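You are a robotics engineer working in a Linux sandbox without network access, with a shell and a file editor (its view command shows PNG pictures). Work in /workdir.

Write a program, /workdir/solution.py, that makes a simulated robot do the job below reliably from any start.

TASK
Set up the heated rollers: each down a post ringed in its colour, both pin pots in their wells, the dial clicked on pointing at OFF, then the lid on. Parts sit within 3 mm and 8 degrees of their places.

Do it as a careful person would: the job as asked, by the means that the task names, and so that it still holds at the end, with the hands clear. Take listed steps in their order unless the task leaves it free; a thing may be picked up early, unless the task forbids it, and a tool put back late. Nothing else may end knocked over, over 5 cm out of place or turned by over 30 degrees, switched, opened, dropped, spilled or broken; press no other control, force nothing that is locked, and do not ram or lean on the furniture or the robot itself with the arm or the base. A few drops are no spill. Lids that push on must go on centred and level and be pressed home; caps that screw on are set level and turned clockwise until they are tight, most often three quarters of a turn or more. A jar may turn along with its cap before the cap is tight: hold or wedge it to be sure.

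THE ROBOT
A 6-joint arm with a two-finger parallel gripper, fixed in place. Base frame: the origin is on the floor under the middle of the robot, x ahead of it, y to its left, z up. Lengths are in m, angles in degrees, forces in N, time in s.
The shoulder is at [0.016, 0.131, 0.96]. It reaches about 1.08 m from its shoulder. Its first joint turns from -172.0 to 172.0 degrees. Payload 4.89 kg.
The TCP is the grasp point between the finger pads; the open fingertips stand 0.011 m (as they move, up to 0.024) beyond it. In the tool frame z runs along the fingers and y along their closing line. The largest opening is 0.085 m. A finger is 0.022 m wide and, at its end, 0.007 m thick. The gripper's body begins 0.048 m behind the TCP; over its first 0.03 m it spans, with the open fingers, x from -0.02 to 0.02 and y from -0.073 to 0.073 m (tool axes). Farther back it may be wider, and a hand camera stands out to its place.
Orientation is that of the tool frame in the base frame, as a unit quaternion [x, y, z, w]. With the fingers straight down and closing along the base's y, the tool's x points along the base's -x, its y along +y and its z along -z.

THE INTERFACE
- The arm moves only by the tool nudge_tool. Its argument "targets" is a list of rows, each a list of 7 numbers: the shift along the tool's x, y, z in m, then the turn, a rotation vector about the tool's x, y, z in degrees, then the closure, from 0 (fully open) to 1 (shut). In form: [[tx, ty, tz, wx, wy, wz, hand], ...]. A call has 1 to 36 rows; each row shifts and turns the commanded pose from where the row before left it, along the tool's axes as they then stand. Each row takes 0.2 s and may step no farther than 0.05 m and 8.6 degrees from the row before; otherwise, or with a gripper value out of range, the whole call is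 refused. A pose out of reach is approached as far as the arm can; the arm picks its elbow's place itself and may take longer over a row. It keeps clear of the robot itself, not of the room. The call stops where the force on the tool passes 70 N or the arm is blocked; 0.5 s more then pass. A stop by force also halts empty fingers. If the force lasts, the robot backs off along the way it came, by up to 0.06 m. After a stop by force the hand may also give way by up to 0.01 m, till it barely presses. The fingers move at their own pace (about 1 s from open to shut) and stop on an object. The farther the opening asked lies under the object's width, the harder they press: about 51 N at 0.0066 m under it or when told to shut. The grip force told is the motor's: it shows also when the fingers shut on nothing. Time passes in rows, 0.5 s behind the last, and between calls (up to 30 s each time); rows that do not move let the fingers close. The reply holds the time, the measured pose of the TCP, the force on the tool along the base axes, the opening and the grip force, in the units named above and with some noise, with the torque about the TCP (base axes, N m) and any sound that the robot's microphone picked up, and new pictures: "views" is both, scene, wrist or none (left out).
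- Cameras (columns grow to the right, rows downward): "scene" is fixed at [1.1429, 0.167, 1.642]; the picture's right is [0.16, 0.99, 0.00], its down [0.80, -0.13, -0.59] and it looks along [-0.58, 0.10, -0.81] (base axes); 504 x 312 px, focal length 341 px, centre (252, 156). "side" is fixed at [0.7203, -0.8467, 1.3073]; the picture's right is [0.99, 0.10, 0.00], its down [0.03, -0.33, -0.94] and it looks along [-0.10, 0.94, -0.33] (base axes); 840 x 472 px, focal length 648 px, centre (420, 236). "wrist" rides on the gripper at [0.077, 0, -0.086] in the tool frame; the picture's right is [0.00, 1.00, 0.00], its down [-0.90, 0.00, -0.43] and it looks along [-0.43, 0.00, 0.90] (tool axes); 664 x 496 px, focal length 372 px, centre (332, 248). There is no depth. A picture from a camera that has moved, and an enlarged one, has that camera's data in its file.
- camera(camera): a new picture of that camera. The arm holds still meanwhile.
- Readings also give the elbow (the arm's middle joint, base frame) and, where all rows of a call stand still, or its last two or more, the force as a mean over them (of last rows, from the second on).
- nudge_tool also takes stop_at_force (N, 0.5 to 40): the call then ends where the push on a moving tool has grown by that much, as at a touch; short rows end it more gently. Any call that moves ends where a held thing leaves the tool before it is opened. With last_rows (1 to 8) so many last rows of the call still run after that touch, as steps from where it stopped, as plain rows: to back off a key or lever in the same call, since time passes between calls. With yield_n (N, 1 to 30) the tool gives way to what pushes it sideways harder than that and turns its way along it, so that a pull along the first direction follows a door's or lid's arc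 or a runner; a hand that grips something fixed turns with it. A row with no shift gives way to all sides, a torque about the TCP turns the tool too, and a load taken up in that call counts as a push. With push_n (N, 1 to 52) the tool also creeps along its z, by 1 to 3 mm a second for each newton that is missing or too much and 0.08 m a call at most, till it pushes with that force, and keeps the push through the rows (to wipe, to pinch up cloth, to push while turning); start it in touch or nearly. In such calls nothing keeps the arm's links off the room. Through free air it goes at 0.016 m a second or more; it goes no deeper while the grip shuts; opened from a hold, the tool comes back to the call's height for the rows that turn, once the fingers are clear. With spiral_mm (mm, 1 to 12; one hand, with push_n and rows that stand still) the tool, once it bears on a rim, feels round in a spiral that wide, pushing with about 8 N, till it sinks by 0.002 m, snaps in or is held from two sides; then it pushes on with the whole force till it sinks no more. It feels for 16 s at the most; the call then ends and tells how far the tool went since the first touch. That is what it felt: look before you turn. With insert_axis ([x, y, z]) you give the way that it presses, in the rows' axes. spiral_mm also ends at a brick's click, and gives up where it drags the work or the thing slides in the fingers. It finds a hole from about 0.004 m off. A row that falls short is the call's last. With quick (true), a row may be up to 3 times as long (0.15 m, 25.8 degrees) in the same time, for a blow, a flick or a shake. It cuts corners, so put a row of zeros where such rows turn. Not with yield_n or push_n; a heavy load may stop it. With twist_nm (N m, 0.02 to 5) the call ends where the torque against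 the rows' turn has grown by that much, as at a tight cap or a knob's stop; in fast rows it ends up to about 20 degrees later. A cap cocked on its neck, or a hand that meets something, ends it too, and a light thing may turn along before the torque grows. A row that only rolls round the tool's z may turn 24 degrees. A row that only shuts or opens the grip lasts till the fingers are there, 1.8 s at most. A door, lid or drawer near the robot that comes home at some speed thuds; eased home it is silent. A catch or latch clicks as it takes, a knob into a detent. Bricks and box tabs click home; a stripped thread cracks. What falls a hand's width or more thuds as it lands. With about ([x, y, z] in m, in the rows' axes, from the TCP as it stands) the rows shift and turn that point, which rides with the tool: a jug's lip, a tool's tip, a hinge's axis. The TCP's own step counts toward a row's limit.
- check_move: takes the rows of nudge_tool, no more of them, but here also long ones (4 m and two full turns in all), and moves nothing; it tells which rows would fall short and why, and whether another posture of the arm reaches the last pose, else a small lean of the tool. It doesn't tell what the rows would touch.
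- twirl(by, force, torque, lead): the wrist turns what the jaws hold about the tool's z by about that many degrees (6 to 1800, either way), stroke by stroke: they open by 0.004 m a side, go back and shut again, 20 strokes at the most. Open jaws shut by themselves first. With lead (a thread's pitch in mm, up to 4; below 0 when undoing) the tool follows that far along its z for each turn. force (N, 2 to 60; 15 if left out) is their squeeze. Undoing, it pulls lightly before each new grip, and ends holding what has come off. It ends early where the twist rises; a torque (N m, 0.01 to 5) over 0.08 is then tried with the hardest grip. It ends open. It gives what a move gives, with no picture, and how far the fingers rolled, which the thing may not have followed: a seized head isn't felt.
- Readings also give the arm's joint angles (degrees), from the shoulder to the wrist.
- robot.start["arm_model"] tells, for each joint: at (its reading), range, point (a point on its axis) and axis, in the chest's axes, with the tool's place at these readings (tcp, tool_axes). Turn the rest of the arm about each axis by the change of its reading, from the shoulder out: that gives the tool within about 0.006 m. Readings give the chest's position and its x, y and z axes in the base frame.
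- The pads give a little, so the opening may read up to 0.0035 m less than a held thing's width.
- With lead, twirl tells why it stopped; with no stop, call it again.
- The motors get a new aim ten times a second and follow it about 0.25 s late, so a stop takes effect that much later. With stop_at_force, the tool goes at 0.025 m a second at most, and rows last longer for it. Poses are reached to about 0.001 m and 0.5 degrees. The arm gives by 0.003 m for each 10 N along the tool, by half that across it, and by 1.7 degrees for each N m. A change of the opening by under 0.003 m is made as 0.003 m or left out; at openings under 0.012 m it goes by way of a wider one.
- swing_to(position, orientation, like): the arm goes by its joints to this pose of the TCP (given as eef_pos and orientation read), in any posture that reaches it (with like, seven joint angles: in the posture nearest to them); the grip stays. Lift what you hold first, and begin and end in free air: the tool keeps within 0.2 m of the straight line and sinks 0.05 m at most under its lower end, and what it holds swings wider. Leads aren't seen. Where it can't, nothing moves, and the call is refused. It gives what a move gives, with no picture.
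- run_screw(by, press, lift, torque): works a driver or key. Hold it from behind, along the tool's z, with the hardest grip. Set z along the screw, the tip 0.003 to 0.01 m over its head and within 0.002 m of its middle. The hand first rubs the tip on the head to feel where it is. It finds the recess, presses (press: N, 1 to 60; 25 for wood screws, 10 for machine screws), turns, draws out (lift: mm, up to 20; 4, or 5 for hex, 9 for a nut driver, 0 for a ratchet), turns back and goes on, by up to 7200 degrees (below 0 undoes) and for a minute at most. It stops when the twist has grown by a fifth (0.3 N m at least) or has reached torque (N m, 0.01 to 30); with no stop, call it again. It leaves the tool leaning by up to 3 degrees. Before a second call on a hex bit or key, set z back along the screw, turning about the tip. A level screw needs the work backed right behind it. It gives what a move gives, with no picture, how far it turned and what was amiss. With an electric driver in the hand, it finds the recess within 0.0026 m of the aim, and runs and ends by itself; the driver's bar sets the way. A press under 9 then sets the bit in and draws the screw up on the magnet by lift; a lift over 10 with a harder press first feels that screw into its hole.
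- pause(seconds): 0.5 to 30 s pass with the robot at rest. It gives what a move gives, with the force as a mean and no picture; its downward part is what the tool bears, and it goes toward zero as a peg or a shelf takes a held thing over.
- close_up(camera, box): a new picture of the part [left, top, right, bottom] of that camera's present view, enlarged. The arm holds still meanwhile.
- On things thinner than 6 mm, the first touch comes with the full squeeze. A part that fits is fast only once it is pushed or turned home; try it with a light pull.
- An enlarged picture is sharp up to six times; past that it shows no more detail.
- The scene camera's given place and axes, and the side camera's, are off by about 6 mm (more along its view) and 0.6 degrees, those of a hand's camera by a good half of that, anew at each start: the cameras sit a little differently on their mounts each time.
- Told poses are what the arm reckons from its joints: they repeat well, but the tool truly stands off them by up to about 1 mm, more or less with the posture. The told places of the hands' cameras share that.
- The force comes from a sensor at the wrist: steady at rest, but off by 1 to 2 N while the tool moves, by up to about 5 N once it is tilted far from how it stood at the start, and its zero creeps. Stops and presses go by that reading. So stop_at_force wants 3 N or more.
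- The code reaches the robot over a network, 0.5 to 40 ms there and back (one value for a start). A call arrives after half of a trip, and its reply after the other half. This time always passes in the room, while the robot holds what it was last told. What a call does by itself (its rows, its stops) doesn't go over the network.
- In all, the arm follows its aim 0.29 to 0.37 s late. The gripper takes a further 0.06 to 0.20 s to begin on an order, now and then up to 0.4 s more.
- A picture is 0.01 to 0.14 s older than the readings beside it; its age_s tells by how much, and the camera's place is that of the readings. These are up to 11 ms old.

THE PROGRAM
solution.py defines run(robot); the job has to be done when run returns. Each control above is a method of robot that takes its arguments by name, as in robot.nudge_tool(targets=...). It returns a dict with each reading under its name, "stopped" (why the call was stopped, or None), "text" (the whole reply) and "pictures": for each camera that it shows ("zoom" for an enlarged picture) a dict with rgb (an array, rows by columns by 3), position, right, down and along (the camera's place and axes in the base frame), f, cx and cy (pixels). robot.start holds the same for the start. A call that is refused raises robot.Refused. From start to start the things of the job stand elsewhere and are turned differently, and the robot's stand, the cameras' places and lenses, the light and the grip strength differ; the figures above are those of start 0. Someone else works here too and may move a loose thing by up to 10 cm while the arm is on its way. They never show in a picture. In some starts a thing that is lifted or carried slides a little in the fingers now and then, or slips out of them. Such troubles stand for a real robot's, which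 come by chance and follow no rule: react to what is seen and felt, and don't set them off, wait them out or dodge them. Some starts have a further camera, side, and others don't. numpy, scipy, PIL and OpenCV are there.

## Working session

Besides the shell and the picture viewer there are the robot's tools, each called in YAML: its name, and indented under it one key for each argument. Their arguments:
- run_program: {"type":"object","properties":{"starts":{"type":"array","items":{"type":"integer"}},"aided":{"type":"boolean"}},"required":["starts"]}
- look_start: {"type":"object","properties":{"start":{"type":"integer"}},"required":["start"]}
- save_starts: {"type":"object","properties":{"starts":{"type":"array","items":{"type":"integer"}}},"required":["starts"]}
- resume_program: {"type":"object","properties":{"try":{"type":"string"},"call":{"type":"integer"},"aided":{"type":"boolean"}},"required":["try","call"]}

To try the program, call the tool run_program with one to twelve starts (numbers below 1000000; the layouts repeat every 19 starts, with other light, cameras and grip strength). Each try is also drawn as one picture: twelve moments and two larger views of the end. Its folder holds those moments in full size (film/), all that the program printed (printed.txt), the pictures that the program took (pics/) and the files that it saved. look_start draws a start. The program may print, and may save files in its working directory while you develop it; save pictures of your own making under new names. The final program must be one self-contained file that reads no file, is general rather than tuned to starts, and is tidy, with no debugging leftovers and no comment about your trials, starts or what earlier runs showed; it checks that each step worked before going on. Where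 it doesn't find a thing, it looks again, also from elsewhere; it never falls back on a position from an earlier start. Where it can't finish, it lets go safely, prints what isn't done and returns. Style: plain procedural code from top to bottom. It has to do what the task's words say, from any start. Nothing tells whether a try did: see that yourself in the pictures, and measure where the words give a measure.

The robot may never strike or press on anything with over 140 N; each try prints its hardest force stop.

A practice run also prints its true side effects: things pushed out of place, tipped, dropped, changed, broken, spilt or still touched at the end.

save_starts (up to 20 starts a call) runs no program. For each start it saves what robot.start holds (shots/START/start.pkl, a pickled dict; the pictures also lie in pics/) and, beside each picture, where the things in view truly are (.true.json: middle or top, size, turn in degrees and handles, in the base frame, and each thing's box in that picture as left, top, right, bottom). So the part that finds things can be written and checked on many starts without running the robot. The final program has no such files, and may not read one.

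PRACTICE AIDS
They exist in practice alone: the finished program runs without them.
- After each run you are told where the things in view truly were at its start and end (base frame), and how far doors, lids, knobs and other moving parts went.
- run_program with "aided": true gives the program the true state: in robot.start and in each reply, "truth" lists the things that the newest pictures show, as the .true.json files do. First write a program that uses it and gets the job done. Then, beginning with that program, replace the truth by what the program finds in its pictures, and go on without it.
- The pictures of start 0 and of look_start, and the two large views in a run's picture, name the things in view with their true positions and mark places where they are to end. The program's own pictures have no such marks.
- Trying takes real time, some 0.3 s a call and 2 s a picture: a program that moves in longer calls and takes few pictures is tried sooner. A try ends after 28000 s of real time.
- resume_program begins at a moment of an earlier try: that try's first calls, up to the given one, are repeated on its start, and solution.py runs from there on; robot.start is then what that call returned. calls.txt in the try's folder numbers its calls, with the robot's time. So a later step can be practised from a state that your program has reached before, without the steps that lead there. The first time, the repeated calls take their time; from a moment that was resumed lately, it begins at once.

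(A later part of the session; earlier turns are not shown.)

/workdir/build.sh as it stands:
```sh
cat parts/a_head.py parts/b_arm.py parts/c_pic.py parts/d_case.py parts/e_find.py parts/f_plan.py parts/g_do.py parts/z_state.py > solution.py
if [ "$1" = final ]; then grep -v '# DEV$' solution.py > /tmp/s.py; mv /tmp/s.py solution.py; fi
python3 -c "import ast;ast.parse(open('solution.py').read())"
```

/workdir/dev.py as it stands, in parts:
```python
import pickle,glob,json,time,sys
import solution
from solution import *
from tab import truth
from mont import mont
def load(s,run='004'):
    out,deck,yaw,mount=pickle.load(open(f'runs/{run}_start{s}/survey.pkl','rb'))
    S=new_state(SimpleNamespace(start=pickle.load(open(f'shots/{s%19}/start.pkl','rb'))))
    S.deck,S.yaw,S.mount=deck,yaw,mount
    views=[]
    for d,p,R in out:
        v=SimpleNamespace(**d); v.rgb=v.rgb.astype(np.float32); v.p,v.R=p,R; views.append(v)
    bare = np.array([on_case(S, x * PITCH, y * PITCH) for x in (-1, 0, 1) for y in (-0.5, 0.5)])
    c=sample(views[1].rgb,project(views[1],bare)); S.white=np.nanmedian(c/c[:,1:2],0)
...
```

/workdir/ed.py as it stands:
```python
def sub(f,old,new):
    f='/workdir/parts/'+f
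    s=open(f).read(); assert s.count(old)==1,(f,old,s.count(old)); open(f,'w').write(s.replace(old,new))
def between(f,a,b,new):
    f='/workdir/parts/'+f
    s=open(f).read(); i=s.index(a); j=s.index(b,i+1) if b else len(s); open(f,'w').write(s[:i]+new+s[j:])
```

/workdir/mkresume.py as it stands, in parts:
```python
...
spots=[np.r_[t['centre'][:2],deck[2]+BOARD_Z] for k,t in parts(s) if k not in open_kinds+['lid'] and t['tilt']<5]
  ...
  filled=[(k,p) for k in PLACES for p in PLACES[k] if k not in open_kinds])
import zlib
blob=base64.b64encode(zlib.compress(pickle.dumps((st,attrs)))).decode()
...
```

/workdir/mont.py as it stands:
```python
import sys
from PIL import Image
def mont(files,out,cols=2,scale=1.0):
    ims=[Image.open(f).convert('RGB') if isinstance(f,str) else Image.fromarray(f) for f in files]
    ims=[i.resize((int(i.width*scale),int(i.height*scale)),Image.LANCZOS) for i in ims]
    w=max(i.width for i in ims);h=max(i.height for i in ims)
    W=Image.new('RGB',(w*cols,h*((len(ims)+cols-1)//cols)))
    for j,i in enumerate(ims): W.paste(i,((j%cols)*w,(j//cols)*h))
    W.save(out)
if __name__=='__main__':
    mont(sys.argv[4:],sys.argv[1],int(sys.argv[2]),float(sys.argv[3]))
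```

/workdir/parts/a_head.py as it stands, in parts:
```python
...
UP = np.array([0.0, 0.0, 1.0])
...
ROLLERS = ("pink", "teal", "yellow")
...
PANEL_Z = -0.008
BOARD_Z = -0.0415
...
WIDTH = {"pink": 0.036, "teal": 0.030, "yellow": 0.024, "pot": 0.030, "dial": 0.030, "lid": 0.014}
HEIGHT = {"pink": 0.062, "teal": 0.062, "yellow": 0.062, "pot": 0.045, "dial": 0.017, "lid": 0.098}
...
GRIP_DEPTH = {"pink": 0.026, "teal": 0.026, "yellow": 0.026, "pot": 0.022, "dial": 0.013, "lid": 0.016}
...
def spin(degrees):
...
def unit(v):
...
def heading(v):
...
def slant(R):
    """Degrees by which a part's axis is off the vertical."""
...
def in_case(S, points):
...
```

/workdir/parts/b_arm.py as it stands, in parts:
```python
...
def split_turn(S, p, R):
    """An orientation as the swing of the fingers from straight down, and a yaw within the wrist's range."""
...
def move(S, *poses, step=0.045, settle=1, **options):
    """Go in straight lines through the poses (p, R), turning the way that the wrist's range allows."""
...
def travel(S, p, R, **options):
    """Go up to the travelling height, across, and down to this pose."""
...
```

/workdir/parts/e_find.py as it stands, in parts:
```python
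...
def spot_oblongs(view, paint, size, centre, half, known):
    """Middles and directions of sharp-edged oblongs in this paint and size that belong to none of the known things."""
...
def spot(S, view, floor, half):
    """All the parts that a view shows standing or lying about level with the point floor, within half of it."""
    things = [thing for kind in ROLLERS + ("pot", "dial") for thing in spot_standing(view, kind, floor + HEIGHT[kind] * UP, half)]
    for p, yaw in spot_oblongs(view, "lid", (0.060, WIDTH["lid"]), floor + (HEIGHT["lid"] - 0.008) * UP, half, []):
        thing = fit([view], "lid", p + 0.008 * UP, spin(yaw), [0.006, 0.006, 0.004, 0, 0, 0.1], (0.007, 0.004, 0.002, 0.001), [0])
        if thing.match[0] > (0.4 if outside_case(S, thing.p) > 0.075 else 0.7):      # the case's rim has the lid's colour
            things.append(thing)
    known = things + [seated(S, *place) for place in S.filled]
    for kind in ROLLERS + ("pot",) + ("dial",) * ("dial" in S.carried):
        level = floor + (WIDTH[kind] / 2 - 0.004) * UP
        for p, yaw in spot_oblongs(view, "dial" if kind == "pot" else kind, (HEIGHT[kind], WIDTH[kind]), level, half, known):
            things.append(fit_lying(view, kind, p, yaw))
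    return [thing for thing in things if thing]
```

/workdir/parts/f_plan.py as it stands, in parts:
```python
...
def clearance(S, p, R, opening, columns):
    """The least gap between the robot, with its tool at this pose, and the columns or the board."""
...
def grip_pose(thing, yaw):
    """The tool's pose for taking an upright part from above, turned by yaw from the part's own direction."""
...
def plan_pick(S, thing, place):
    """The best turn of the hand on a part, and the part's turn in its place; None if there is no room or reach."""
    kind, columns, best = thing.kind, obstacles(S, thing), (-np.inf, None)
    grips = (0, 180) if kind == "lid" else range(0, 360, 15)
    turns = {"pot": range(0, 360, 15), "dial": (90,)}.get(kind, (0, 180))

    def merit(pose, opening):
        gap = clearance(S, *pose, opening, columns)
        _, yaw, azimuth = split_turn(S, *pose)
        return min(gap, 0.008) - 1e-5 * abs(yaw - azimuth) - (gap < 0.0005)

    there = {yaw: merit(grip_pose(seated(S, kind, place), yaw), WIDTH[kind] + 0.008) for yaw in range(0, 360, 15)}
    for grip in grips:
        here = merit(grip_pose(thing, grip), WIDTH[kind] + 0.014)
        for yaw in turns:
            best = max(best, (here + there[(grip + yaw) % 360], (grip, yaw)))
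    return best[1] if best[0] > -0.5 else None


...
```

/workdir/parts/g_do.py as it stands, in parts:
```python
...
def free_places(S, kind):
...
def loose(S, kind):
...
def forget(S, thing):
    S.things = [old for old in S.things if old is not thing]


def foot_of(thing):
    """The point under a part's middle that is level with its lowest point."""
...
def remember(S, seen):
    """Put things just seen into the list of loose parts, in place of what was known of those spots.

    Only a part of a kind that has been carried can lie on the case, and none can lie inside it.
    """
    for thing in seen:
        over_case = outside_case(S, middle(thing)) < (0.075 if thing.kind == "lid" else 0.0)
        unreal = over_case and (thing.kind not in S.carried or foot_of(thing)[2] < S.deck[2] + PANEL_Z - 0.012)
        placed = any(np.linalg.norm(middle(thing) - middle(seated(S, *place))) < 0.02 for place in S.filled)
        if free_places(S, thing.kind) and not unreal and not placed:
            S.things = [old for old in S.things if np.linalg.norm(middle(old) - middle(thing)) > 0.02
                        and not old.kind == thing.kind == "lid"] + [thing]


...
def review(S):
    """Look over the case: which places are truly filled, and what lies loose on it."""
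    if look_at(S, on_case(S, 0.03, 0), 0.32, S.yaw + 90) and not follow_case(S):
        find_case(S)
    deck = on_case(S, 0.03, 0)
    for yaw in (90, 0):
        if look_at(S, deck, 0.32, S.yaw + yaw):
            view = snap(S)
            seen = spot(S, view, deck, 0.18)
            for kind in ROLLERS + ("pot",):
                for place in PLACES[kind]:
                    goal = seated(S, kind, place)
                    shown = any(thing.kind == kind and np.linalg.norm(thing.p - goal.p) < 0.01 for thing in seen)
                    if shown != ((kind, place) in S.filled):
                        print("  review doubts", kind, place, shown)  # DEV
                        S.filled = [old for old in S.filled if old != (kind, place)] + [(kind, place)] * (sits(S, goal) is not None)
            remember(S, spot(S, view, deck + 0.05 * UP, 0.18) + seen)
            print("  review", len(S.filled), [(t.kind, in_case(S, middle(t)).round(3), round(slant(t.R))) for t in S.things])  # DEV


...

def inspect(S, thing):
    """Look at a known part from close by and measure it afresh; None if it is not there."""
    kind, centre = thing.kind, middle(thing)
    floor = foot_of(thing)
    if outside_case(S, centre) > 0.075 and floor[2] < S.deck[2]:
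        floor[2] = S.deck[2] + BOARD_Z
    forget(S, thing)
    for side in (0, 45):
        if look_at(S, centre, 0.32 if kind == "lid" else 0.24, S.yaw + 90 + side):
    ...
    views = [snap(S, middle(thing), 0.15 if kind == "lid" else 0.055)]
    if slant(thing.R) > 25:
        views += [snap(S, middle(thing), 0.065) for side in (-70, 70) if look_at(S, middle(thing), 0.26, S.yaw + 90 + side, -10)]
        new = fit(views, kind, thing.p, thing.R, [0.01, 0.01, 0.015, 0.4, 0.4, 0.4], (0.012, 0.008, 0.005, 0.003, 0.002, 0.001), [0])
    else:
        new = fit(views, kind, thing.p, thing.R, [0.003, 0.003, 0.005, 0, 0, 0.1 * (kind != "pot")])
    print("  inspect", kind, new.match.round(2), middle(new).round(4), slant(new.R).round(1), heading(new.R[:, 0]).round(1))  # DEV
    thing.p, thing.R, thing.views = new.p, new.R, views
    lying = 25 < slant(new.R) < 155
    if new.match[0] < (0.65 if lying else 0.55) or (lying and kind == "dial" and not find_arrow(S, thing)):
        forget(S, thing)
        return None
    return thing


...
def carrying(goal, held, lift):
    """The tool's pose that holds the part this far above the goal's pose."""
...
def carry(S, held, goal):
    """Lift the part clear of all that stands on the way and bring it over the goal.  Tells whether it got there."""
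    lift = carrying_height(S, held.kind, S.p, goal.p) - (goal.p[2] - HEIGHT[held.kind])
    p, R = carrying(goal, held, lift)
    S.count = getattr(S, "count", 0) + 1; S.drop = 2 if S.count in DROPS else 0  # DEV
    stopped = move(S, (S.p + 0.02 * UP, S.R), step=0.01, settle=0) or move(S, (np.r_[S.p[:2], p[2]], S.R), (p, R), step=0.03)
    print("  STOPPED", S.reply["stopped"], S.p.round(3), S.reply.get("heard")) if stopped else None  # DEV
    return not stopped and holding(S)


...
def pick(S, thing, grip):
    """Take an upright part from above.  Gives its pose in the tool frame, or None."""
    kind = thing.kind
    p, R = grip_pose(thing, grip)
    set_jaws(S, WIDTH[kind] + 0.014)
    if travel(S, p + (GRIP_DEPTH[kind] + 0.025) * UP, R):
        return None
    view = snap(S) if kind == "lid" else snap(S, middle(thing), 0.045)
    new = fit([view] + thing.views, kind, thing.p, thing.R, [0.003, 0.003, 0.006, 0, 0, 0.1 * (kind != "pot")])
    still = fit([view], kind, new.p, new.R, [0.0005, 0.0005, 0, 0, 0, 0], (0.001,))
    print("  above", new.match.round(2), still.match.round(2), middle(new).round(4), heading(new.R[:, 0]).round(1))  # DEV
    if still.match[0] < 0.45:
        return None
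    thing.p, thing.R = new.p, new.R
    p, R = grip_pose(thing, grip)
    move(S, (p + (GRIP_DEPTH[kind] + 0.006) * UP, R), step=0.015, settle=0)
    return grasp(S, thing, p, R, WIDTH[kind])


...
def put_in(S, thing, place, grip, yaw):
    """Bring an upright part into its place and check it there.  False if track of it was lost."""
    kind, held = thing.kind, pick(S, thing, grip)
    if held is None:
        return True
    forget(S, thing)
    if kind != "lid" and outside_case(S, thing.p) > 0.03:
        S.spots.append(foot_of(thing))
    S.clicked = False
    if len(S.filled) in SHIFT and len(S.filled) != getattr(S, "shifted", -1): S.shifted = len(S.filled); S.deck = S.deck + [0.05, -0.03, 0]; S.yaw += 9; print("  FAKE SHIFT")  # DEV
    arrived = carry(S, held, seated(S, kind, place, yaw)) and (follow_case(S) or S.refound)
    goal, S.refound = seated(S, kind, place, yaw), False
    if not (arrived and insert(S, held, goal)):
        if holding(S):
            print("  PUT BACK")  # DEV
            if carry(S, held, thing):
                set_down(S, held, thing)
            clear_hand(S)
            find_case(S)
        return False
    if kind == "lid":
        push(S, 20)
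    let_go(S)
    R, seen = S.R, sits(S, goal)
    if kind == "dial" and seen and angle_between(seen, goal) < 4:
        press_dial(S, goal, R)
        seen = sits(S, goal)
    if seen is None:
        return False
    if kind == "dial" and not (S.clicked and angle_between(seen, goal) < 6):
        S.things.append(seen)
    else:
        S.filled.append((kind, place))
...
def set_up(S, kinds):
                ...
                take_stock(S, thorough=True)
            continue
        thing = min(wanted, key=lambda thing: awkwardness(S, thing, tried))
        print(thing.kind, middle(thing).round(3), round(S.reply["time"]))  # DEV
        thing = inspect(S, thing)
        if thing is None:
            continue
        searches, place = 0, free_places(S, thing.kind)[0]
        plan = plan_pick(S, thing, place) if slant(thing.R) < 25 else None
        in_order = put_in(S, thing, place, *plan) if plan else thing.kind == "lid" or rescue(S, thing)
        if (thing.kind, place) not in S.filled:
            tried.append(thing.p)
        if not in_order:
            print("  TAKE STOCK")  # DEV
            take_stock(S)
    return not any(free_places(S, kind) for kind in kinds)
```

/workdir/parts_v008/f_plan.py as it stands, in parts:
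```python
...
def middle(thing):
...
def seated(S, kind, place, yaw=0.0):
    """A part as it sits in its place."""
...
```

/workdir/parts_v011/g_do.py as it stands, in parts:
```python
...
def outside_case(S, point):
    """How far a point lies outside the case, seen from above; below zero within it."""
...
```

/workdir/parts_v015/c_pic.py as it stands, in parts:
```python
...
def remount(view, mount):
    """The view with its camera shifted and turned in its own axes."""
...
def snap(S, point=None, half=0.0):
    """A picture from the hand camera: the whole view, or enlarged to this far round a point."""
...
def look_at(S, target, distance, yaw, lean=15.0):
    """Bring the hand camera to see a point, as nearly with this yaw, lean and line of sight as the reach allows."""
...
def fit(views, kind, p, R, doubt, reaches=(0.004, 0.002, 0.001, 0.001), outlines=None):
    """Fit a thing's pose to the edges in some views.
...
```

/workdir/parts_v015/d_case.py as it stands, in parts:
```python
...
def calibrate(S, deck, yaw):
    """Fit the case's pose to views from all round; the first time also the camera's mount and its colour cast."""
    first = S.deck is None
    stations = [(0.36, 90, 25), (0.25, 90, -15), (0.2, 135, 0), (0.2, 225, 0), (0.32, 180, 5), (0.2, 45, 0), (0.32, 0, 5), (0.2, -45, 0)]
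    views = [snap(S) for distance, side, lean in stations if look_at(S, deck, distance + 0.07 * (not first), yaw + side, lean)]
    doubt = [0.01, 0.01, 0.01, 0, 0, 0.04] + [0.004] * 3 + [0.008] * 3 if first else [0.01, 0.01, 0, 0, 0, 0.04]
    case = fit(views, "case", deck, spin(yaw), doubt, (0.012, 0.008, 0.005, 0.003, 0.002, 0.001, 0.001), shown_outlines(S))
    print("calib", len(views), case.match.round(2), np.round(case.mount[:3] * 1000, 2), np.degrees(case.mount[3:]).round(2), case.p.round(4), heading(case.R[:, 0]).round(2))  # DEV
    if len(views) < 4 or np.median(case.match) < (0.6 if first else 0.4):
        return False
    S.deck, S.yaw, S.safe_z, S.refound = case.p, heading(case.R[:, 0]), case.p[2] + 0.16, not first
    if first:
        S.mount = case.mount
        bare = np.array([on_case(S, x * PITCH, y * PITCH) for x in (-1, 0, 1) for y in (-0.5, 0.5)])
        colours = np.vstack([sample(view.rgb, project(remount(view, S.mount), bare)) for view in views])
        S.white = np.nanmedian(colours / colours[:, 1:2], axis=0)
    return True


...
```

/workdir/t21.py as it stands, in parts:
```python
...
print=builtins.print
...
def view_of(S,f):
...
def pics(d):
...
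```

```bash
cd /workdir; P=runs/019_start30/pics; python3 mont.py /tmp/m.png 2 0.9 $P/714_wrist.png $P/728_wrist.png $P/756_wrist.png runs/019_start30/film/$(ls runs/019_start30/film | tail -1); ls runs/019_start30/film | tr '\n' ' '
```

```text
00_899s.png 01_947s.png 02_998s.png 03_1053s.png 04_1112s.png 05_1176s.png 06_1243s.png 07_1311s.png 08_1384s.png 09_1459s.png 10_1540s.png 11_1601s.png 
```

View /tmp/m.png

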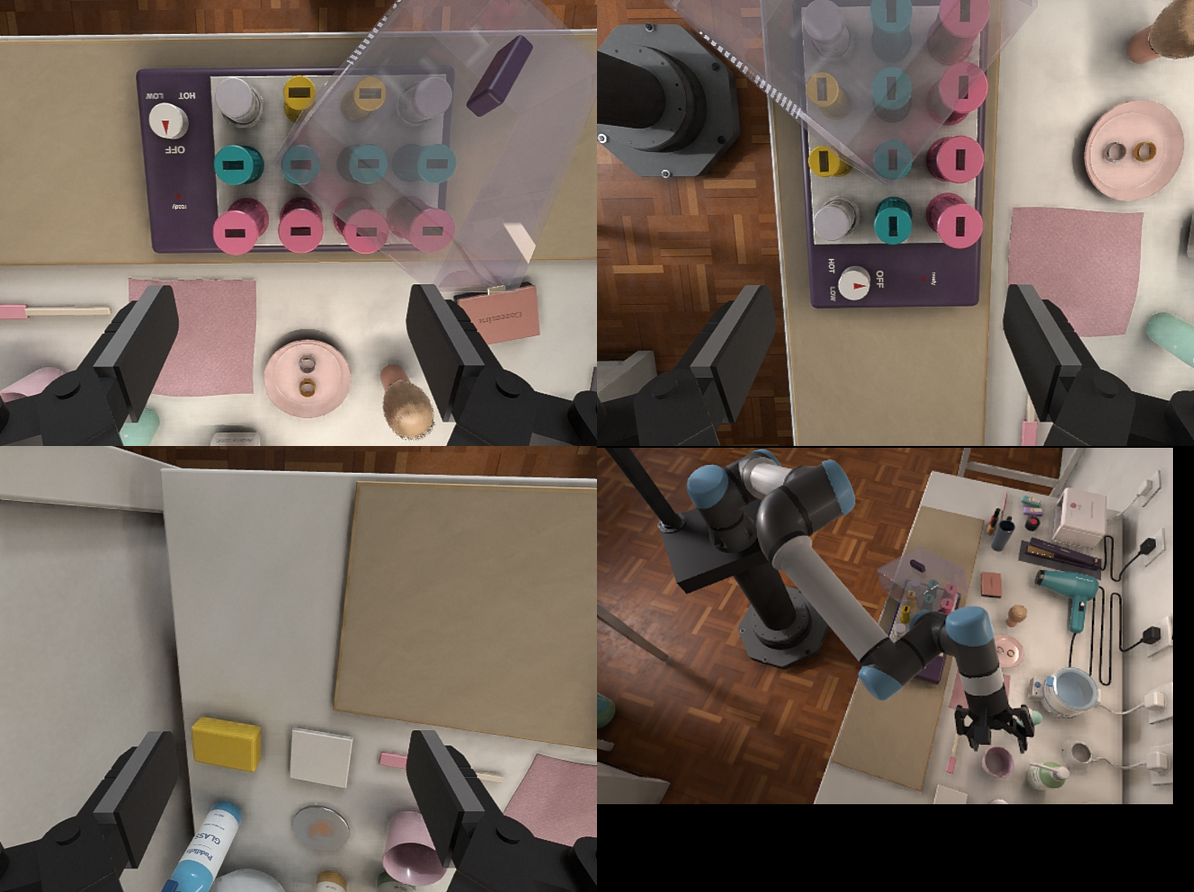

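```bash
cd /workdir && bash build.sh && cat > t37.py <<'E'
from t21 import *
np.set_printoptions(precision=2,suppress=True,linewidth=150)
S,_=pics('runs/015_start30'); S.deck=np.array([.624,.398,.809])
l=[l for l in open('runs/015_start30/log.txt') if l.startswith('calib')][0]
g=[np.array([float(v) for v in g.split()]) for g in re.findall(r'\[(.*?)\]',l)]; mount=np.r_[g[1]/1000,np.radians(g[2])]
F=sorted(glob.glob('runs/019_start30/pics/*_wrist.png'))
def job(f):
    view=remount(view_of(S,f),mount); out=[]
    for z in (BOARD_Z,0,.05):
        floor=view.at+view.axes[:,2]*(S.deck[2]+z-view.at[2])/view.axes[2,2]
        for p, yaw in spot_oblongs(view, "lid", (0.060, WIDTH["lid"]), floor + (HEIGHT["lid"] - 0.008) * UP, .2, []):
            a = fit([view], "lid", p + 0.008 * UP, spin(yaw), [0.006, 0.006, 0.004, 0, 0, 0.1], (0.007, 0.004, 0.002, 0.001), [0])
            b = fit([view], "lid", p + 0.008 * UP, spin(yaw), [0.01, 0.01, 0.02, .2, .2, 0.1], (0.007, 0.005, 0.004, 0.002, 0.001), [0])
            out.append((os.path.basename(f)[:3],z,round(float(a.match[0]),2),round(float(b.match[0]),2),in_case(S,b.p).round(3),round(slant(b.R))))
    return out
if __name__=='__main__':
    with Pool(2) as p: R=sum(p.map(job,[f for f in F if 713<int(os.path.basename(f)[:3])<800]),[])
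    for r in R:
        if r[3]>.6: print(*r)
    print(len(R))
E
python3 t37.py
```

```text
714 -0.0415 0.25 0.89 [-0.12 -0.06  0.08] 23
716 -0.0415 0.22 0.88 [-0.12 -0.06  0.08] 23
716 0 0.52 0.61 [ 0.1  -0.06  0.1 ] 10
741 -0.0415 0.44 0.61 [ 0.18 -0.07  0.06] 12
743 -0.0415 0.41 0.7 [-0.09 -0.06  0.07] 13
743 0 0.68 0.77 [-0.11 -0.06  0.1 ] 9
748 -0.0415 0.25 0.62 [-0.14  0.07  0.05] 10
754 -0.0415 0.41 0.66 [-0.09 -0.06  0.08] 14
754 0 0.66 0.7 [-0.1  -0.06  0.1 ] 3
760 -0.0415 0.55 0.69 [ 0.15 -0.07  0.05] 10
781 -0.0415 0.39 0.66 [-0.09 -0.06  0.07] 13
781 0 0.63 0.74 [-0.1  -0.06  0.1 ] 8
781 0.05 0.32 0.8 [-0.14 -0.05  0.14] 22
785 -0.0415 0.28 0.62 [-0.14  0.07  0.05] 11
792 0 0.72 0.73 [-0.1  -0.06  0.1 ] 4
792 0.05 0.36 0.61 [-0.13 -0.05  0.14] 17
798 -0.0415 0.55 0.7 [ 0.15 -0.07  0.05] 10
212
```

```bash
cd /workdir && python3 - <<'E'
from ed import *
between('e_find.py','    for p, yaw in spot_oblongs(view, "lid"','    known = things','''    doubt = [0.01, 0.01, 0.02, 0.2, 0.2, 0.1] if "lid" in S.carried else [0.006, 0.006, 0.004, 0, 0, 0.1]
    for p, yaw in spot_oblongs(view, "lid", (0.060, WIDTH["lid"]), floor + (HEIGHT["lid"] - 0.008) * UP, half, []):
        thing = fit([view], "lid", p + 0.008 * UP, spin(yaw), doubt, (0.007, 0.005, 0.004, 0.002, 0.001), [0])
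        if thing.match[0] > (0.4 if outside_case(S, thing.p) > 0.075 else 0.75):      # the case's rim has the lid's colour
            things.append(thing)
''')
between('g_do.py','        over_case = outside_case','            S.things = [old','''        outside = outside_case(S, middle(thing))
        unreal = (outside < 0.075 * (thing.kind == "lid") and thing.kind not in S.carried
                  or outside < 0 and foot_of(thing)[2] < S.deck[2] + PANEL_Z - 0.012)
        placed = any(np.linalg.norm(middle(thing) - middle(seated(S, *place))) < 0.02 for place in S.filled)
        if free_places(S, thing.kind) and not unreal and (thing.kind == "lid" or not placed):
''')
sub('g_do.py','''            for kind in ROLLERS + ("pot",):
                for place''','''            for kind in () if "lid" in S.carried else ROLLERS + ("pot",):
                for place''')
between('g_do.py','def inspect(S, thing)','    lying = 25 <','''def measure_askew(S, thing, views, distance, half):
    """Add views from two more sides and fit all of a part's pose to them."""
    views += [snap(S, middle(thing), half) for side in (20, 160) if look_at(S, middle(thing), distance, S.yaw + side, -10)]
    sight, doubt = unit(thing.p - views[0].at), [0.01, 0.01, 0.015, 0.4, 0.4, 0.4]
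    fits = [fit(views, thing.kind, thing.p + depth * sight, thing.R, doubt, (0.012, 0.008, 0.005, 0.003, 0.002, 0.001), [0])
            for depth in (0, -0.02, 0.02)]
    best = max(fits, key=lambda new: new.match[0])
    return fit(views, "lid", best.p, best.R, [0.002] * 3 + [0.05] * 3, (0.008, 0.004, 0.002, 0.001)) if thing.kind == "lid" else best


def inspect(S, thing):
    """Look at a known part from close by and measure it afresh; None if it is not there."""
    kind, centre, floor = thing.kind, middle(thing), foot_of(thing)
    distance, half = (0.32, 0.15) if kind == "lid" else (0.24, 0.055)
    if outside_case(S, centre) > 0.075 and floor[2] < S.deck[2]:
        floor[2] = S.deck[2] + BOARD_Z
    forget(S, thing)
    for side in (0, 45):
        if look_at(S, centre, distance, S.yaw + 90 + side):
            remember(S, spot(S, snap(S), floor, 0.15))
        near = [new for new in loose(S, kind) if kind == "lid" or np.linalg.norm(middle(new) - centre) < 0.03]
        if near:
            break
    else:
        print("  not there")  # DEV
        return None
    thing = near[0]
    views = [snap(S, middle(thing), half)]
    if slant(thing.R) > 25 or kind == "lid" and kind in S.carried:
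        new = measure_askew(S, thing, views, distance + 0.02, half + 0.01)
    else:
        new = fit(views, kind, thing.p, thing.R, [0.003, 0.003, 0.005, 0, 0, 0.1 * (kind != "pot")])
    print("  inspect", kind, new.match.round(2), middle(new).round(4), slant(new.R).round(1), heading(new.R[:, 0]).round(1))  # DEV
    thing.p, thing.R, thing.views = new.p, new.R, views
''')
sub('g_do.py','''    if travel(S, p + (GRIP_DEPTH[kind] + 0.025) * UP, R):''','''    if travel(S, p - (GRIP_DEPTH[kind] + 0.025) * R[:, 2], R):''')
sub('g_do.py','''    move(S, (p + (GRIP_DEPTH[kind] + 0.006) * UP, R), step=0.015, settle=0)''','''    move(S, (p - (GRIP_DEPTH[kind] + 0.006) * R[:, 2], R), step=0.015, settle=0)''')
sub('g_do.py','''    p, R = carrying(goal, held, lift)
''','''    p, R = carrying(goal, held, lift)
    raised = np.r_[S.p[:2], p[2] + 0.14 * np.sin(np.radians(slant(S.R @ held.R)))]      # a tilted lid hangs lower
''')
sub('g_do.py','move(S, (np.r_[S.p[:2], p[2]], S.R), (p, R), step=0.03)','move(S, (raised, S.R), (p, R), step=0.03)')
sub('g_do.py','''    if kind != "lid" and outside_case(S, thing.p) > 0.03:
        S.spots.append(foot_of(thing))
''','''    if kind == "lid":
        S.safe_z = S.deck[2] + 0.22      # clear of the lid even if it should fall onto the rollers
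    elif outside_case(S, thing.p) > 0.03 and foot_of(thing)[2] < S.deck[2] + BOARD_Z + 0.01:
        S.spots.append(foot_of(thing))
''')
sub('d_case.py','''    S.deck, S.yaw, S.safe_z, S.refound = case.p, heading(case.R[:, 0]), case.p[2] + 0.16, not first
    if first:
        S.mount = case.mount
''','''    S.deck, S.yaw, S.refound = case.p, heading(case.R[:, 0]), not first
    if first:
        S.mount, S.safe_z = case.mount, case.p[2] + 0.16
''')
sub('g_do.py','''if slant(thing.R) < 25 else None
        in_order''','''if slant(thing.R) < (50 if thing.kind == "lid" else 25) else None
        in_order''')
between('f_plan.py','    def merit(pose','    return best[1]','''    def rate(pose, opening):
        gap = clearance(S, *pose, opening, columns)
        _, yaw, azimuth = split_turn(S, *pose)
        return min(gap, 0.008) - 1e-5 * abs(yaw - azimuth) - (gap < 0.0005), yaw

    there = {yaw: rate(grip_pose(seated(S, kind, place), yaw), WIDTH[kind] + 0.008) for yaw in range(0, 360, 15)}
    for grip in grips:
        merit_here, yaw_here = rate(grip_pose(thing, grip), WIDTH[kind] + 0.014)
        for yaw in turns:
            merit_there, yaw_there = there[(grip + yaw) % 360]
            best = max(best, (merit_here + merit_there - 1e-5 * abs(yaw_there - yaw_here), (grip, yaw)))
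''')
E
grep -n "def review" -A24 parts/g_do.py | grep -v DEV; awk '$2>1000 && $2<1035' runs/019_start30/calls.txt | cut -c1-40 | tr '\n' ';'; python3 mkresume.py 015_start30 "lid" "DROPS=(1,2,3,4); DROP_AT.extend([.62,.8,.5,.97])" && python3 -c "import solution; print(solution.DROPS)"
```

```text
66:def review(S):
67-    """Look over the case: which places are truly filled, and what lies loose on it."""
68-    if look_at(S, on_case(S, 0.03, 0), 0.32, S.yaw + 90) and not follow_case(S):
69-        find_case(S)
70-    deck = on_case(S, 0.03, 0)
71-    for yaw in (90, 0):
72-        if look_at(S, deck, 0.32, S.yaw + yaw):
73-            view = snap(S)
74-            seen = spot(S, view, deck, 0.18)
75-            for kind in () if "lid" in S.carried else ROLLERS + ("pot",):
76-                for place in PLACES[kind]:
77-                    goal = seated(S, kind, place)
78-                    shown = any(thing.kind == kind and np.linalg.norm(thing.p - goal.p) < 0.01 for thing in seen)
79-                    if shown != ((kind, place) in S.filled):
81-                        S.filled = [old for old in S.filled if old != (kind, place)] + [(kind, place)] * (sits(S, goal) is not None)
82-            remember(S, spot(S, view, deck + 0.05 * UP, 0.18) + seen)
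84-
85-
86-def take_stock(S, thorough=False):
87-    """Forget where the loose parts were and look for them all afresh."""
88-    S.things = []
89-    clear_hand(S)
90-    review(S)
647 1000.1 s nudge_tool;648 1002.3 s nudge_tool;649 1003.3 s nudge_tool;650 1003.3 s camera;651 1004.5 s nudge_tool;652 1008.3 s nudge_tool;653 1009.3 s nudge_tool;654 1010.9 s nudge_tool;655 1013.5 s nudge_tool;656 1013.5 s camera;657 1014.5 s nudge_tool;658 1014.5 s camera;659 1015.9 s close_up;660 1016.0 s close_up;661 1016.0 s close_up;662 1017.6 s nudge_tool;663 1017.6 s close_up;664 1017.7 s close_up;665 1017.7 s close_up;666 1019.3 s nudge_tool;667 1019.3 s close_up;668 1019.3 s close_up;669 1024.2 s nudge_tool;670 1024.2 s camera;671 1025.5 s close_up;672 1025.5 s close_up;673 1025.5 s close_up;674 1029.3 s nudge_tool;675 1029.4 s close_up;676 1029.4 s close_up;677 1029.4 s close_up;678 1031.0 s nudge_tool;679 1031.0 s close_up;680 1031.1 s close_up;681 1031.1 s close_up;682 1034.7 s nudge_tool;683 1034.7 s camera;(1, 2, 3, 4)
```

resume_program:
  try: "015_start30"
  call: 585

```text
start 30: the program ran to its end; ended at 1554 s after 236 calls; force stops 0; side effects: none; picture: runs/020_start30/film.png
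truly, at the start (base frame, m): large roller middle [0.788, 0.23, 0.799], turned -20.0 degrees; large roller middle [0.838, 0.18, 0.799], turned -85.0 degrees; large roller middle [0.939, 0.135, 0.799], turned -119.0 degrees; large roller middle [0.5, 0.517, 0.799], turned -35.0 degrees; medium roller middle [0.55, 0.567, 0.799], turned -110.0 degrees; medium roller middle [0.47, 0.593, 0.799], turned 68.0 degrees; medium roller middle [0.857, 0.275, 0.799], turned -10.0 degrees; medium roller middle [0.887, 0.23, 0.799], turned 40.0 degrees; small roller middle [0.375, 0.512, 0.799], turned 58.0 degrees; small roller middle [0.885, 0.11, 0.799], turned 164.0 degrees; pin pot middle [0.443, 0.481, 0.79], turned -151.0 degrees; pin pot middle [0.846, 0.064, 0.79], turned -135.0 degrees; roller lid middle [0.316, 0.68, 0.817], turned -52.0 degrees; heat dial middle [0.782, 0.156, 0.776], turned 34.0 degrees; craft board middle [0.612, 0.4, 0.764], turned -45.0 degrees; roller case middle [0.645, 0.377, 0.811], turned -45.0 degrees
truly, at the end (base frame, m): large roller middle [0.716, 0.379, 0.84], turned -45.0 degrees; large roller middle [0.642, 0.453, 0.84], turned -45.0 degrees; large roller middle [0.679, 0.416, 0.84], turned -45.0 degrees; large roller middle [0.605, 0.49, 0.84], turned -45.0 degrees; medium roller middle [0.606, 0.416, 0.84], turned -44.0 degrees; medium roller middle [0.569, 0.453, 0.84], turned 134.0 degrees; medium roller middle [0.642, 0.379, 0.84], turned 135.0 degrees; medium roller middle [0.679, 0.342, 0.84], turned 135.0 degrees; small roller middle [0.569, 0.379, 0.84], turned -45.0 degrees; small roller middle [0.605, 0.343, 0.84], turned 135.0 degrees; pin pot middle [0.642, 0.305, 0.831], turned 48.0 degrees; pin pot middle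 [0.532, 0.417, 0.831], turned -135.0 degrees; roller lid middle [0.58, 0.461, 0.865], turned -55.0 degrees; heat dial middle [0.699, 0.266, 0.811], turned -46.0 degrees; roller case middle [0.645, 0.377, 0.811], turned -45.0 degrees; craft board middle [0.612, 0.4, 0.764], turned -45.0 degrees
truly, parts that move: face brush head turns from 0 (shut) to 360 (open) degrees: 0 at the start, 0 to 0 on the way, 0 at the end; palette lid turns from 0 (shut) to 115 (open) degrees: -0 at the start, -0 to -0 on the way, -0 at the end; glass cleaner trigger turns from 0 (shut) to 22 (open) degrees: -0 at the start, -0 to -0 on the way, -0 at the end; jewellery bath lid turns from 0 (shut) to 100 (open) degrees: -0 at the start, -0 to -0 on the way, -0 at the end; mask pump slides from 0 (shut) to 11 (open) mm: -0 at the start, -0 to -0 on the way, -0 at the end
['1 x lid'] 1554
```

```bash
cd /workdir; grep -v "sits .* None \[0\.[4-9]\|doubts\|search" runs/020_start30/log.txt | cut -c1-150 | head -64
```

```text
  case [0.6 1.  0.6 1.  0.3 0.9 0.8 0.8 0.8 0.8 0.9] [0.5 0.1 0. ] 0.02
  review 13 []
  sits teal 90 [1. 1.] [ 0.  -0.3  0.3] [0.  0.  0.4]
  review 13 []
  case [0.6 1.  0.5 1.  0.3 1.  0.7 0.5 0.5 0.9 1. ] [ 0.2 -0.1  0. ] 0.05
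  review 13 [('lid', array([-0.419, -0.02 ,  0.003]), 0)]
  sits teal 90 [1. 1.] [ 0.1 -0.2  0.4] [0.  0.  0.4]
  review 13 [('lid', array([-0.419, -0.02 ,  0.003]), 0)]
lid [0.315 0.68  0.812] 944
  inspect lid [0.98 0.94] [0.3167 0.6784 0.8154] 0.0 128.0
  above [0.91 0.85] [0.88 0.7 ] [0.3166 0.6784 0.8155] 128.0
  grip 0.014 30.4 [-1.2, -1.2, -0.2]
  hand [0.67 0.75] [-0.7  0.1  8.3] [ 0.   0.  -0.1] 0.014
  INDUCED DROP 11 19 [-0.149 -0.008  0.191]
  STOPPED None [0.513 0.497 0.999] None
  TAKE STOCK
  case [0.6 0.7 0.8 1.  0.3 0.9 0.9 0.7 0.8 0.5 0.9] [0.3 0.1 0. ] 0.09
  review 13 []
  review 13 []
lid [0.499 0.517 0.834] 1004
  inspect lid [0.81 0.79] [0.5076 0.5159 0.8401] 12.7 131.7
  above [0.85 0.78] [1.   0.68] [0.5076 0.5158 0.8402] 131.7
  grip 0.014 30.9 [0.8, -1.8, 2.6]
  hand [0.8  0.74] [ 0.5 -0.3  7.8] [ 0.1 -0.3 -0.3] 0.014
  INDUCED DROP 9 12 [ 0.   -0.    0.19]
  STOPPED None [0.624 0.396 0.998] None
  TAKE STOCK
  case [0.5 1.  1.  1.  0.8 1.  0.5 0.8 1.  0.7 0.8] [0.  0.1 0. ] 0.17
  review 13 []
  review 13 []
lid [0.57  0.47  0.842] 1107
  inspect lid [0.52 0.63] [0.5799 0.4597 0.8642] 26.3 124.6
lid [0.571 0.47  0.842] 1172
  inspect lid [0.59 0.65] [0.5801 0.4596 0.8642] 26.2 124.6
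  case [0.5 0.9 1.  1.  0.7 0.9 0.5 0.5 1.  0.7 0.9] [0.2 0.4 0. ] 0.17
  review 13 []
  review 13 []
lid [0.58  0.472 0.857] 1350
  inspect lid [0.55 0.64] [0.5801 0.4595 0.864 ] 26.2 124.6
  case [0.5 0.9 1.  1.  0.8 1.  0.6 0.8 0.9 0.6 0.9] [0.2 0.1 0. ] 0.17
  review 13 []
  review 13 []
lid [0.571 0.47  0.842] 1533
  inspect lid [0.64 0.66] [0.5801 0.4595 0.864 ] 26.2 124.6
Not in place: 1 x lid
```

```bash
cd /workdir && python3 - <<'E'
from ed import *
sub('g_do.py','''    lying = 25 < slant(new.R) < 155
    if new.match[0] < (0.65 if lying else 0.55) or''','''    lying = kind != "lid" and 25 < slant(new.R) < 155
    if new.match[0] < (0.65 if lying else 0.45) or''')
E
sed -i "s/^import zlib$/import zlib\nif os.environ.get('LIDOUT'): attrs.update(carried=set(PLACES),safe_z=deck[2]+.22)/" mkresume.py; awk '$2>1020 && $2<1050' runs/020_start30/calls.txt | cut -c1-40 | tr '\n' ';'; LIDOUT=1 python3 mkresume.py 015_start30 "lid" "DROPS=(1,2); DROP_AT.extend([.97,.45])" && python3 -c "import solution; print(solution.DROPS)"
```

```text
651 1026.2 s nudge_tool;652 1026.2 s camera;653 1027.3 s nudge_tool;654 1029.3 s nudge_tool;655 1031.5 s nudge_tool;656 1032.5 s nudge_tool;657 1032.5 s camera;658 1033.7 s nudge_tool;659 1036.9 s nudge_tool;660 1037.9 s nudge_tool;661 1039.5 s nudge_tool;662 1043.3 s nudge_tool;663 1043.3 s camera;664 1044.5 s nudge_tool;665 1044.5 s camera;(1, 2)
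```

resume_program:
  try: "020_start30"
  call: 661

```text
start 30: the program ran to its end; ended at 1604 s after 193 calls; force stops 0; side effects: none; picture: runs/021_start30/film.png
truly, at the start (base frame, m): large roller middle [0.788, 0.23, 0.799], turned -20.0 degrees; large roller middle [0.838, 0.18, 0.799], turned -85.0 degrees; large roller middle [0.939, 0.135, 0.799], turned -119.0 degrees; large roller middle [0.5, 0.517, 0.799], turned -35.0 degrees; medium roller middle [0.55, 0.567, 0.799], turned -110.0 degrees; medium roller middle [0.47, 0.593, 0.799], turned 68.0 degrees; medium roller middle [0.857, 0.275, 0.799], turned -10.0 degrees; medium roller middle [0.887, 0.23, 0.799], turned 40.0 degrees; small roller middle [0.375, 0.512, 0.799], turned 58.0 degrees; small roller middle [0.885, 0.11, 0.799], turned 164.0 degrees; pin pot middle [0.443, 0.481, 0.79], turned -151.0 degrees; pin pot middle [0.846, 0.064, 0.79], turned -135.0 degrees; roller lid middle [0.316, 0.68, 0.817], turned -52.0 degrees; heat dial middle [0.782, 0.156, 0.776], turned 34.0 degrees; craft board middle [0.612, 0.4, 0.764], turned -45.0 degrees; roller case middle [0.645, 0.377, 0.811], turned -45.0 degrees
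truly, at the end (base frame, m): large roller middle [0.716, 0.379, 0.84], turned -46.0 degrees; large roller middle [0.642, 0.453, 0.84], turned -45.0 degrees; large roller middle [0.679, 0.416, 0.84], turned -45.0 degrees; large roller middle [0.605, 0.49, 0.84], turned -45.0 degrees; medium roller middle [0.606, 0.416, 0.84], turned -45.0 degrees; medium roller middle [0.569, 0.453, 0.84], turned 134.0 degrees; medium roller middle [0.642, 0.379, 0.84], turned 135.0 degrees; medium roller middle [0.679, 0.342, 0.84], turned 135.0 degrees; small roller middle [0.569, 0.379, 0.84], turned -45.0 degrees; small roller middle [0.605, 0.342, 0.84], turned 135.0 degrees; pin pot middle [0.642, 0.305, 0.831], turned 48.0 degrees; pin pot middle [0.532, 0.417, 0.831], turned -135.0 degrees; roller lid middle [0.632, 0.4, 0.857], turned -43.0 degrees; heat dial middle [0.699, 0.266, 0.811], turned -46.0 degrees; roller case middle [0.645, 0.377, 0.811], turned -45.0 degrees; craft board middle [0.612, 0.4, 0.764], turned -45.0 degrees
truly, parts that move: face brush head turns from 0 (shut) to 360 (open) degrees: 0 at the start, 0 to 0 on the way, 0 at the end; palette lid turns from 0 (shut) to 115 (open) degrees: -0 at the start, -0 to -0 on the way, -0 at the end; glass cleaner trigger turns from 0 (shut) to 22 (open) degrees: -0 at the start, -0 to -0 on the way, -0 at the end; jewellery bath lid turns from 0 (shut) to 100 (open) degrees: -0 at the start, -0 to -0 on the way, -0 at the end; mask pump slides from 0 (shut) to 11 (open) mm: -0 at the start, -0 to -0 on the way, -0 at the end
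['1 x lid'] 1604
```

```bash
cd /workdir && grep -v "sits .* None \[0\.[4-9]\|doubts" runs/021_start30/log.txt | cut -c1-130 | awk '/search/{n++; if(n>0){s=s" "$2","$3 $4; next}} {if(s){print "  search" substr(s,1,150); s=""} print}' | head -50; ls runs/021_start30/pics | grep wrist.png | tail -62 | head -14 | tr '\n' ' '
```

```text
  case [0.5 1.  1.  1.  0.7 1.  0.5 0.9 0.9 0.6 0.9] [0.  0.2 0. ] 0.11
  review 13 []
  review 13 []
  search 0.33,-0.03[] -0.28,-0.03[] 0.36,0.13[] -0.25,0.14[] 0.42,-0.09[] -0.42,0.04[] -0.2,0.0[] 0.5,0.0[] 0.0,0.16['lid']
  case [0.6 0.9 1.  1.  1.  1.  0.6 0.7 0.9 0.5 0.9] [-0.1 -0.   0. ] 0.15
  review 13 [('lid', array([-0.09 ,  0.014,  0.033]), 15)]
  review 13 [('lid', array([-0.09 ,  0.014,  0.033]), 15)]
lid [0.57  0.47  0.842] 1122
  inspect lid [0.54 0.63] [0.58   0.4593 0.8643] 26.2 124.6
  above [0.63 0.65] [0.91 0.67] [0.58   0.4593 0.8644] 124.6
  grip 0.014 30.1 [-1.4, -2.0, 0.4]
  hand [0.64 0.75] [ 0.6 -0.7  7.5] [ 0.3 -0.1 -0. ] 0.014
  INDUCED DROP 10 11 [ 0.001 -0.001  0.19 ]
  STOPPED None [0.624 0.395 0.998] None
  TAKE STOCK
  case [0.3 1.  1.  1.  1.  0.8 0.5 0.  1.  0.2 1. ] [-0.2 -0.1  0. ] 0.21
  review 13 [('lid', array([0.124, 0.027, 0.056]), 7)]
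  review 13 [('lid', array([0.123, 0.03 , 0.054]), 3)]
lid [0.731 0.33  0.863] 1169
  inspect lid [0.6  0.59] [0.6298 0.3906 0.8535] 1.8 134.8
  above [0.68 0.61] [0.95 0.7 ] [0.6297 0.3906 0.8533] 134.7
  grip 0.014 31.0 [-2.0, -2.3, 0.6]
  hand [0.67 0.68] [-0.4 -0.2  7.3] [-0.2 -0.3  0.1] 0.014
  INDUCED DROP 2 5 [0.   0.   0.19]
  STOPPED None [0.624 0.396 0.998] None
  TAKE STOCK
  case [0.5 0.7 1.  0.9 1.  0.7 0.9 0.3 1.  0.4 1. ] [ 0.3 -0.2  0. ] 0.19
  review 13 [('lid', array([0.107, 0.025, 0.104]), 17)]
  review 13 [('lid', array([0.004, 0.008, 0.044]), 3)]
lid [0.632 0.399 0.852] 1218
  not there
  search 0.33,-0.03[] -0.28,-0.03['lid']
lid [0.55  0.517 0.812] 1237
  not there
  case [0.5 1.  1.  0.9 1.  0.9 0.8 0.3 1.  0.3 1. ] [ 0.1 -0.1  0. ] 0.23
  review 13 []
  review 13 [('lid', array([0.004, 0.008, 0.044]), 3)]
  search 0.33,-0.03['lid'] -0.28,-0.03['lid'] 0.36,0.13['lid'] -0.25,0.14['lid'] 0.42,-0.09['lid'] -0.42,0.04['lid'] -0.2,0.0['lid'] 0.5,0.0['lid'] 0.0,0.16['
lid [0.629 0.394 0.854] 1411
  not there
  case [0.5 0.9 1.  1.  1.  1.  0.9 0.3 1.  0.2 1. ] [-0.1  0.1  0. ] 0.22
  review 13 [('lid', array([0.007, 0.009, 0.045]), 3)]
  review 13 [('lid', array([0.006, 0.008, 0.046]), 2)]
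  search 0.33,-0.03['lid'] -0.28,-0.03['lid'] 0.36,0.13['lid'] -0.25,0.14['lid'] 0.42,-0.09['lid'] -0.42,0.04['lid~'] -0.2,0.0['lid'] 0.5,0.0['lid'] 0.0,0.16[
lid [0.63  0.393 0.854] 1589
  not there
Not in place: 1 x lid
770_wrist.png 776_wrist.png 778_wrist.png 780_wrist.png 782_wrist.png 791_wrist.png 796_wrist.png 802_wrist.png 804_wrist.png 806_wrist.png 808_wrist.png 810_wrist.png 812_wrist.png 814_wrist.png 
```

```bash
cd /workdir && python3 - <<'E'
from ed import *
sub('g_do.py','''        floor[2] = S.deck[2] + BOARD_Z
    forget(S, thing)
''','''        floor[2] = S.deck[2] + BOARD_Z
    if kind != "lid":
        forget(S, thing)
''')
sub('g_do.py','if new.match[0] < (0.65 if lying else 0.45) or','if new.match.min() < (0.65 if lying else 0.45) or')
E
grep -h "inspect" runs/01[2459]_*/log.txt runs/02[01]_*/log.txt | python3 -c "
import sys,re
L=[]
for l in sys.stdin:
    m=re.match(r'\s+inspect (\w+) \[(.*?)\]',l); ma=[float(v) for v in m.group(2).split()]
    if len(ma)==2: L.append((min(ma),m.group(1),ma))
print(len(L),sorted(L)[:14])"; awk '$2>1185 && $2<1205' runs/021_start30/calls.txt | cut -c1-40 | tr '\n' ';'; LIDOUT=1 python3 mkresume.py 015_start30 "lid" "" && python3 -c "import solution; print(solution.DROPS)"
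```

```text
349 [(0.47, 'yellow', [0.98, 0.47]), (0.48, 'pink', [1.0, 0.48]), (0.52, 'lid', [0.52, 0.63]), (0.52, 'pink', [1.0, 0.52]), (0.53, 'pink', [1.0, 0.53]), (0.54, 'lid', [0.54, 0.63]), (0.55, 'lid', [0.55, 0.64]), (0.59, 'lid', [0.59, 0.65]), (0.59, 'lid', [0.6, 0.59]), (0.61, 'pink', [1.0, 0.61]), (0.61, 'teal', [1.0, 0.61]), (0.62, 'pink', [0.94, 0.62]), (0.62, 'yellow', [1.0, 0.62]), (0.62, 'yellow', [1.0, 0.62])]
725 1187.4 s nudge_tool;726 1187.4 s close_up;727 1189.2 s nudge_tool;728 1195.0 s nudge_tool;729 1195.0 s camera;730 1196.0 s nudge_tool;731 1198.0 s nudge_tool;732 1200.0 s nudge_tool;733 1201.0 s nudge_tool;734 1201.0 s camera;735 1202.2 s nudge_tool;736 1204.0 s nudge_tool;()
```

```bash
cd /workdir && python3 - <<'E'
from ed import *
sub('g_do.py','if new.match.min() < (0.65 if lying else 0.45) or','if new.match.mean() < (0.65 if lying else 0.5) or')
E
grep -A3 "inspect \(pink\|teal\|yellow\) \[[01]\.[0-9 ]* 0\.[45]" runs/01[245]_*/log.txt | grep -v grip | cut -c1-140; LIDOUT=1 python3 mkresume.py 015_start30 "lid" "" && python3 -c "import solution; print(solution.DROPS)"; awk '$2>1203 && $2<1212' runs/021_start30/calls.txt | cut -c1-40 | tr '\n' ';'
```

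```text
runs/012_start23/log.txt:  inspect pink [1.   0.53] [0.7956 0.1807 0.7994] 0.0 24.7
runs/012_start23/log.txt-  above [1.   0.81] [0.97 1.  ] [0.7956 0.1806 0.799 ] 24.6
runs/012_start23/log.txt-  hand [0.67 0.83] [ 0.   0.4 -2. ] [ 0.  -0.1  0.1] 0.0355
--
runs/012_start25/log.txt:  inspect pink [1.   0.48] [0.6933 0.2159 0.8001] 0.0 -53.3
runs/012_start25/log.txt-  above [0.95 0.74] [0.91 1.  ] [0.6933 0.2158 0.7996] -53.3
runs/012_start25/log.txt-  hand [0.66 0.8 ] [ 0.  -0.1 -2.4] [-0.1 -0.2 -0.2] 0.0356
--
runs/012_start31/log.txt:  inspect pink [1.   0.52] [0.5008 0.5875 0.799 ] 0.0 -35.4
runs/012_start31/log.txt-  above [0.98 0.75] [0.95 1.  ] [0.5009 0.5875 0.7981] -35.5
runs/012_start31/log.txt-  hand [0.84 1.  ] [-0.1 -0.7 -2.2] [-0.   0.1 -0. ] 0.036
--
runs/014_start21/log.txt:  inspect yellow [0.98 0.47] [0.4138 0.3341 0.8412] 0.0 -47.8
runs/014_start21/log.txt-  above [0.79 0.73] [0.66 1.  ] [0.4138 0.3341 0.8407] -47.8
runs/014_start21/log.txt-  hand [0.5  0.98] [-0.9  0.6 -2. ] [-0.1 -0.   0.2] 0.0236
()
736 1204.0 s nudge_tool;737 1205.0 s nudge_tool;738 1206.6 s nudge_tool;739 1210.4 s nudge_tool;740 1210.4 s camera;741 1211.7 s nudge_tool;742 1211.7 s camera;
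```

resume_program:
  try: "021_start30"
  call: 738

```text
start 30: the program ran to its end; ended at 1284 s after 45 calls; force stops 0; side effects: none; picture: runs/022_start30/film.png
truly, at the start (base frame, m): large roller middle [0.788, 0.23, 0.799], turned -20.0 degrees; large roller middle [0.838, 0.18, 0.799], turned -85.0 degrees; large roller middle [0.939, 0.135, 0.799], turned -119.0 degrees; large roller middle [0.5, 0.517, 0.799], turned -35.0 degrees; medium roller middle [0.55, 0.567, 0.799], turned -110.0 degrees; medium roller middle [0.47, 0.593, 0.799], turned 68.0 degrees; medium roller middle [0.857, 0.275, 0.799], turned -10.0 degrees; medium roller middle [0.887, 0.23, 0.799], turned 40.0 degrees; small roller middle [0.375, 0.512, 0.799], turned 58.0 degrees; small roller middle [0.885, 0.11, 0.799], turned 164.0 degrees; pin pot middle [0.443, 0.481, 0.79], turned -151.0 degrees; pin pot middle [0.846, 0.064, 0.79], turned -135.0 degrees; roller lid middle [0.316, 0.68, 0.817], turned -52.0 degrees; heat dial middle [0.782, 0.156, 0.776], turned 34.0 degrees; craft board middle [0.612, 0.4, 0.764], turned -45.0 degrees; roller case middle [0.645, 0.377, 0.811], turned -45.0 degrees
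truly, at the end (base frame, m): large roller middle [0.716, 0.379, 0.84], turned -46.0 degrees; large roller middle [0.642, 0.453, 0.84], turned -45.0 degrees; large roller middle [0.679, 0.416, 0.84], turned -45.0 degrees; large roller middle [0.605, 0.49, 0.84], turned -45.0 degrees; medium roller middle [0.606, 0.416, 0.84], turned -45.0 degrees; medium roller middle [0.569, 0.453, 0.84], turned 134.0 degrees; medium roller middle [0.642, 0.379, 0.84], turned 135.0 degrees; medium roller middle [0.679, 0.342, 0.84], turned 135.0 degrees; small roller middle [0.569, 0.379, 0.84], turned -45.0 degrees; small roller middle [0.605, 0.342, 0.84], turned 135.0 degrees; pin pot middle [0.642, 0.305, 0.831], turned 48.0 degrees; pin pot middle [0.532, 0.417, 0.831], turned -135.0 degrees; roller lid middle [0.624, 0.399, 0.851], turned -45.0 degrees; heat dial middle [0.699, 0.266, 0.811], turned -46.0 degrees; roller case middle [0.645, 0.377, 0.811], turned -45.0 degrees; craft board middle [0.612, 0.4, 0.764], turned -45.0 degrees
truly, parts that move: face brush head turns from 0 (shut) to 360 (open) degrees: 0 at the start, 0 to 0 on the way, 0 at the end; palette lid turns from 0 (shut) to 115 (open) degrees: -0 at the start, -0 to -0 on the way, -0 at the end
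[] 1284
```

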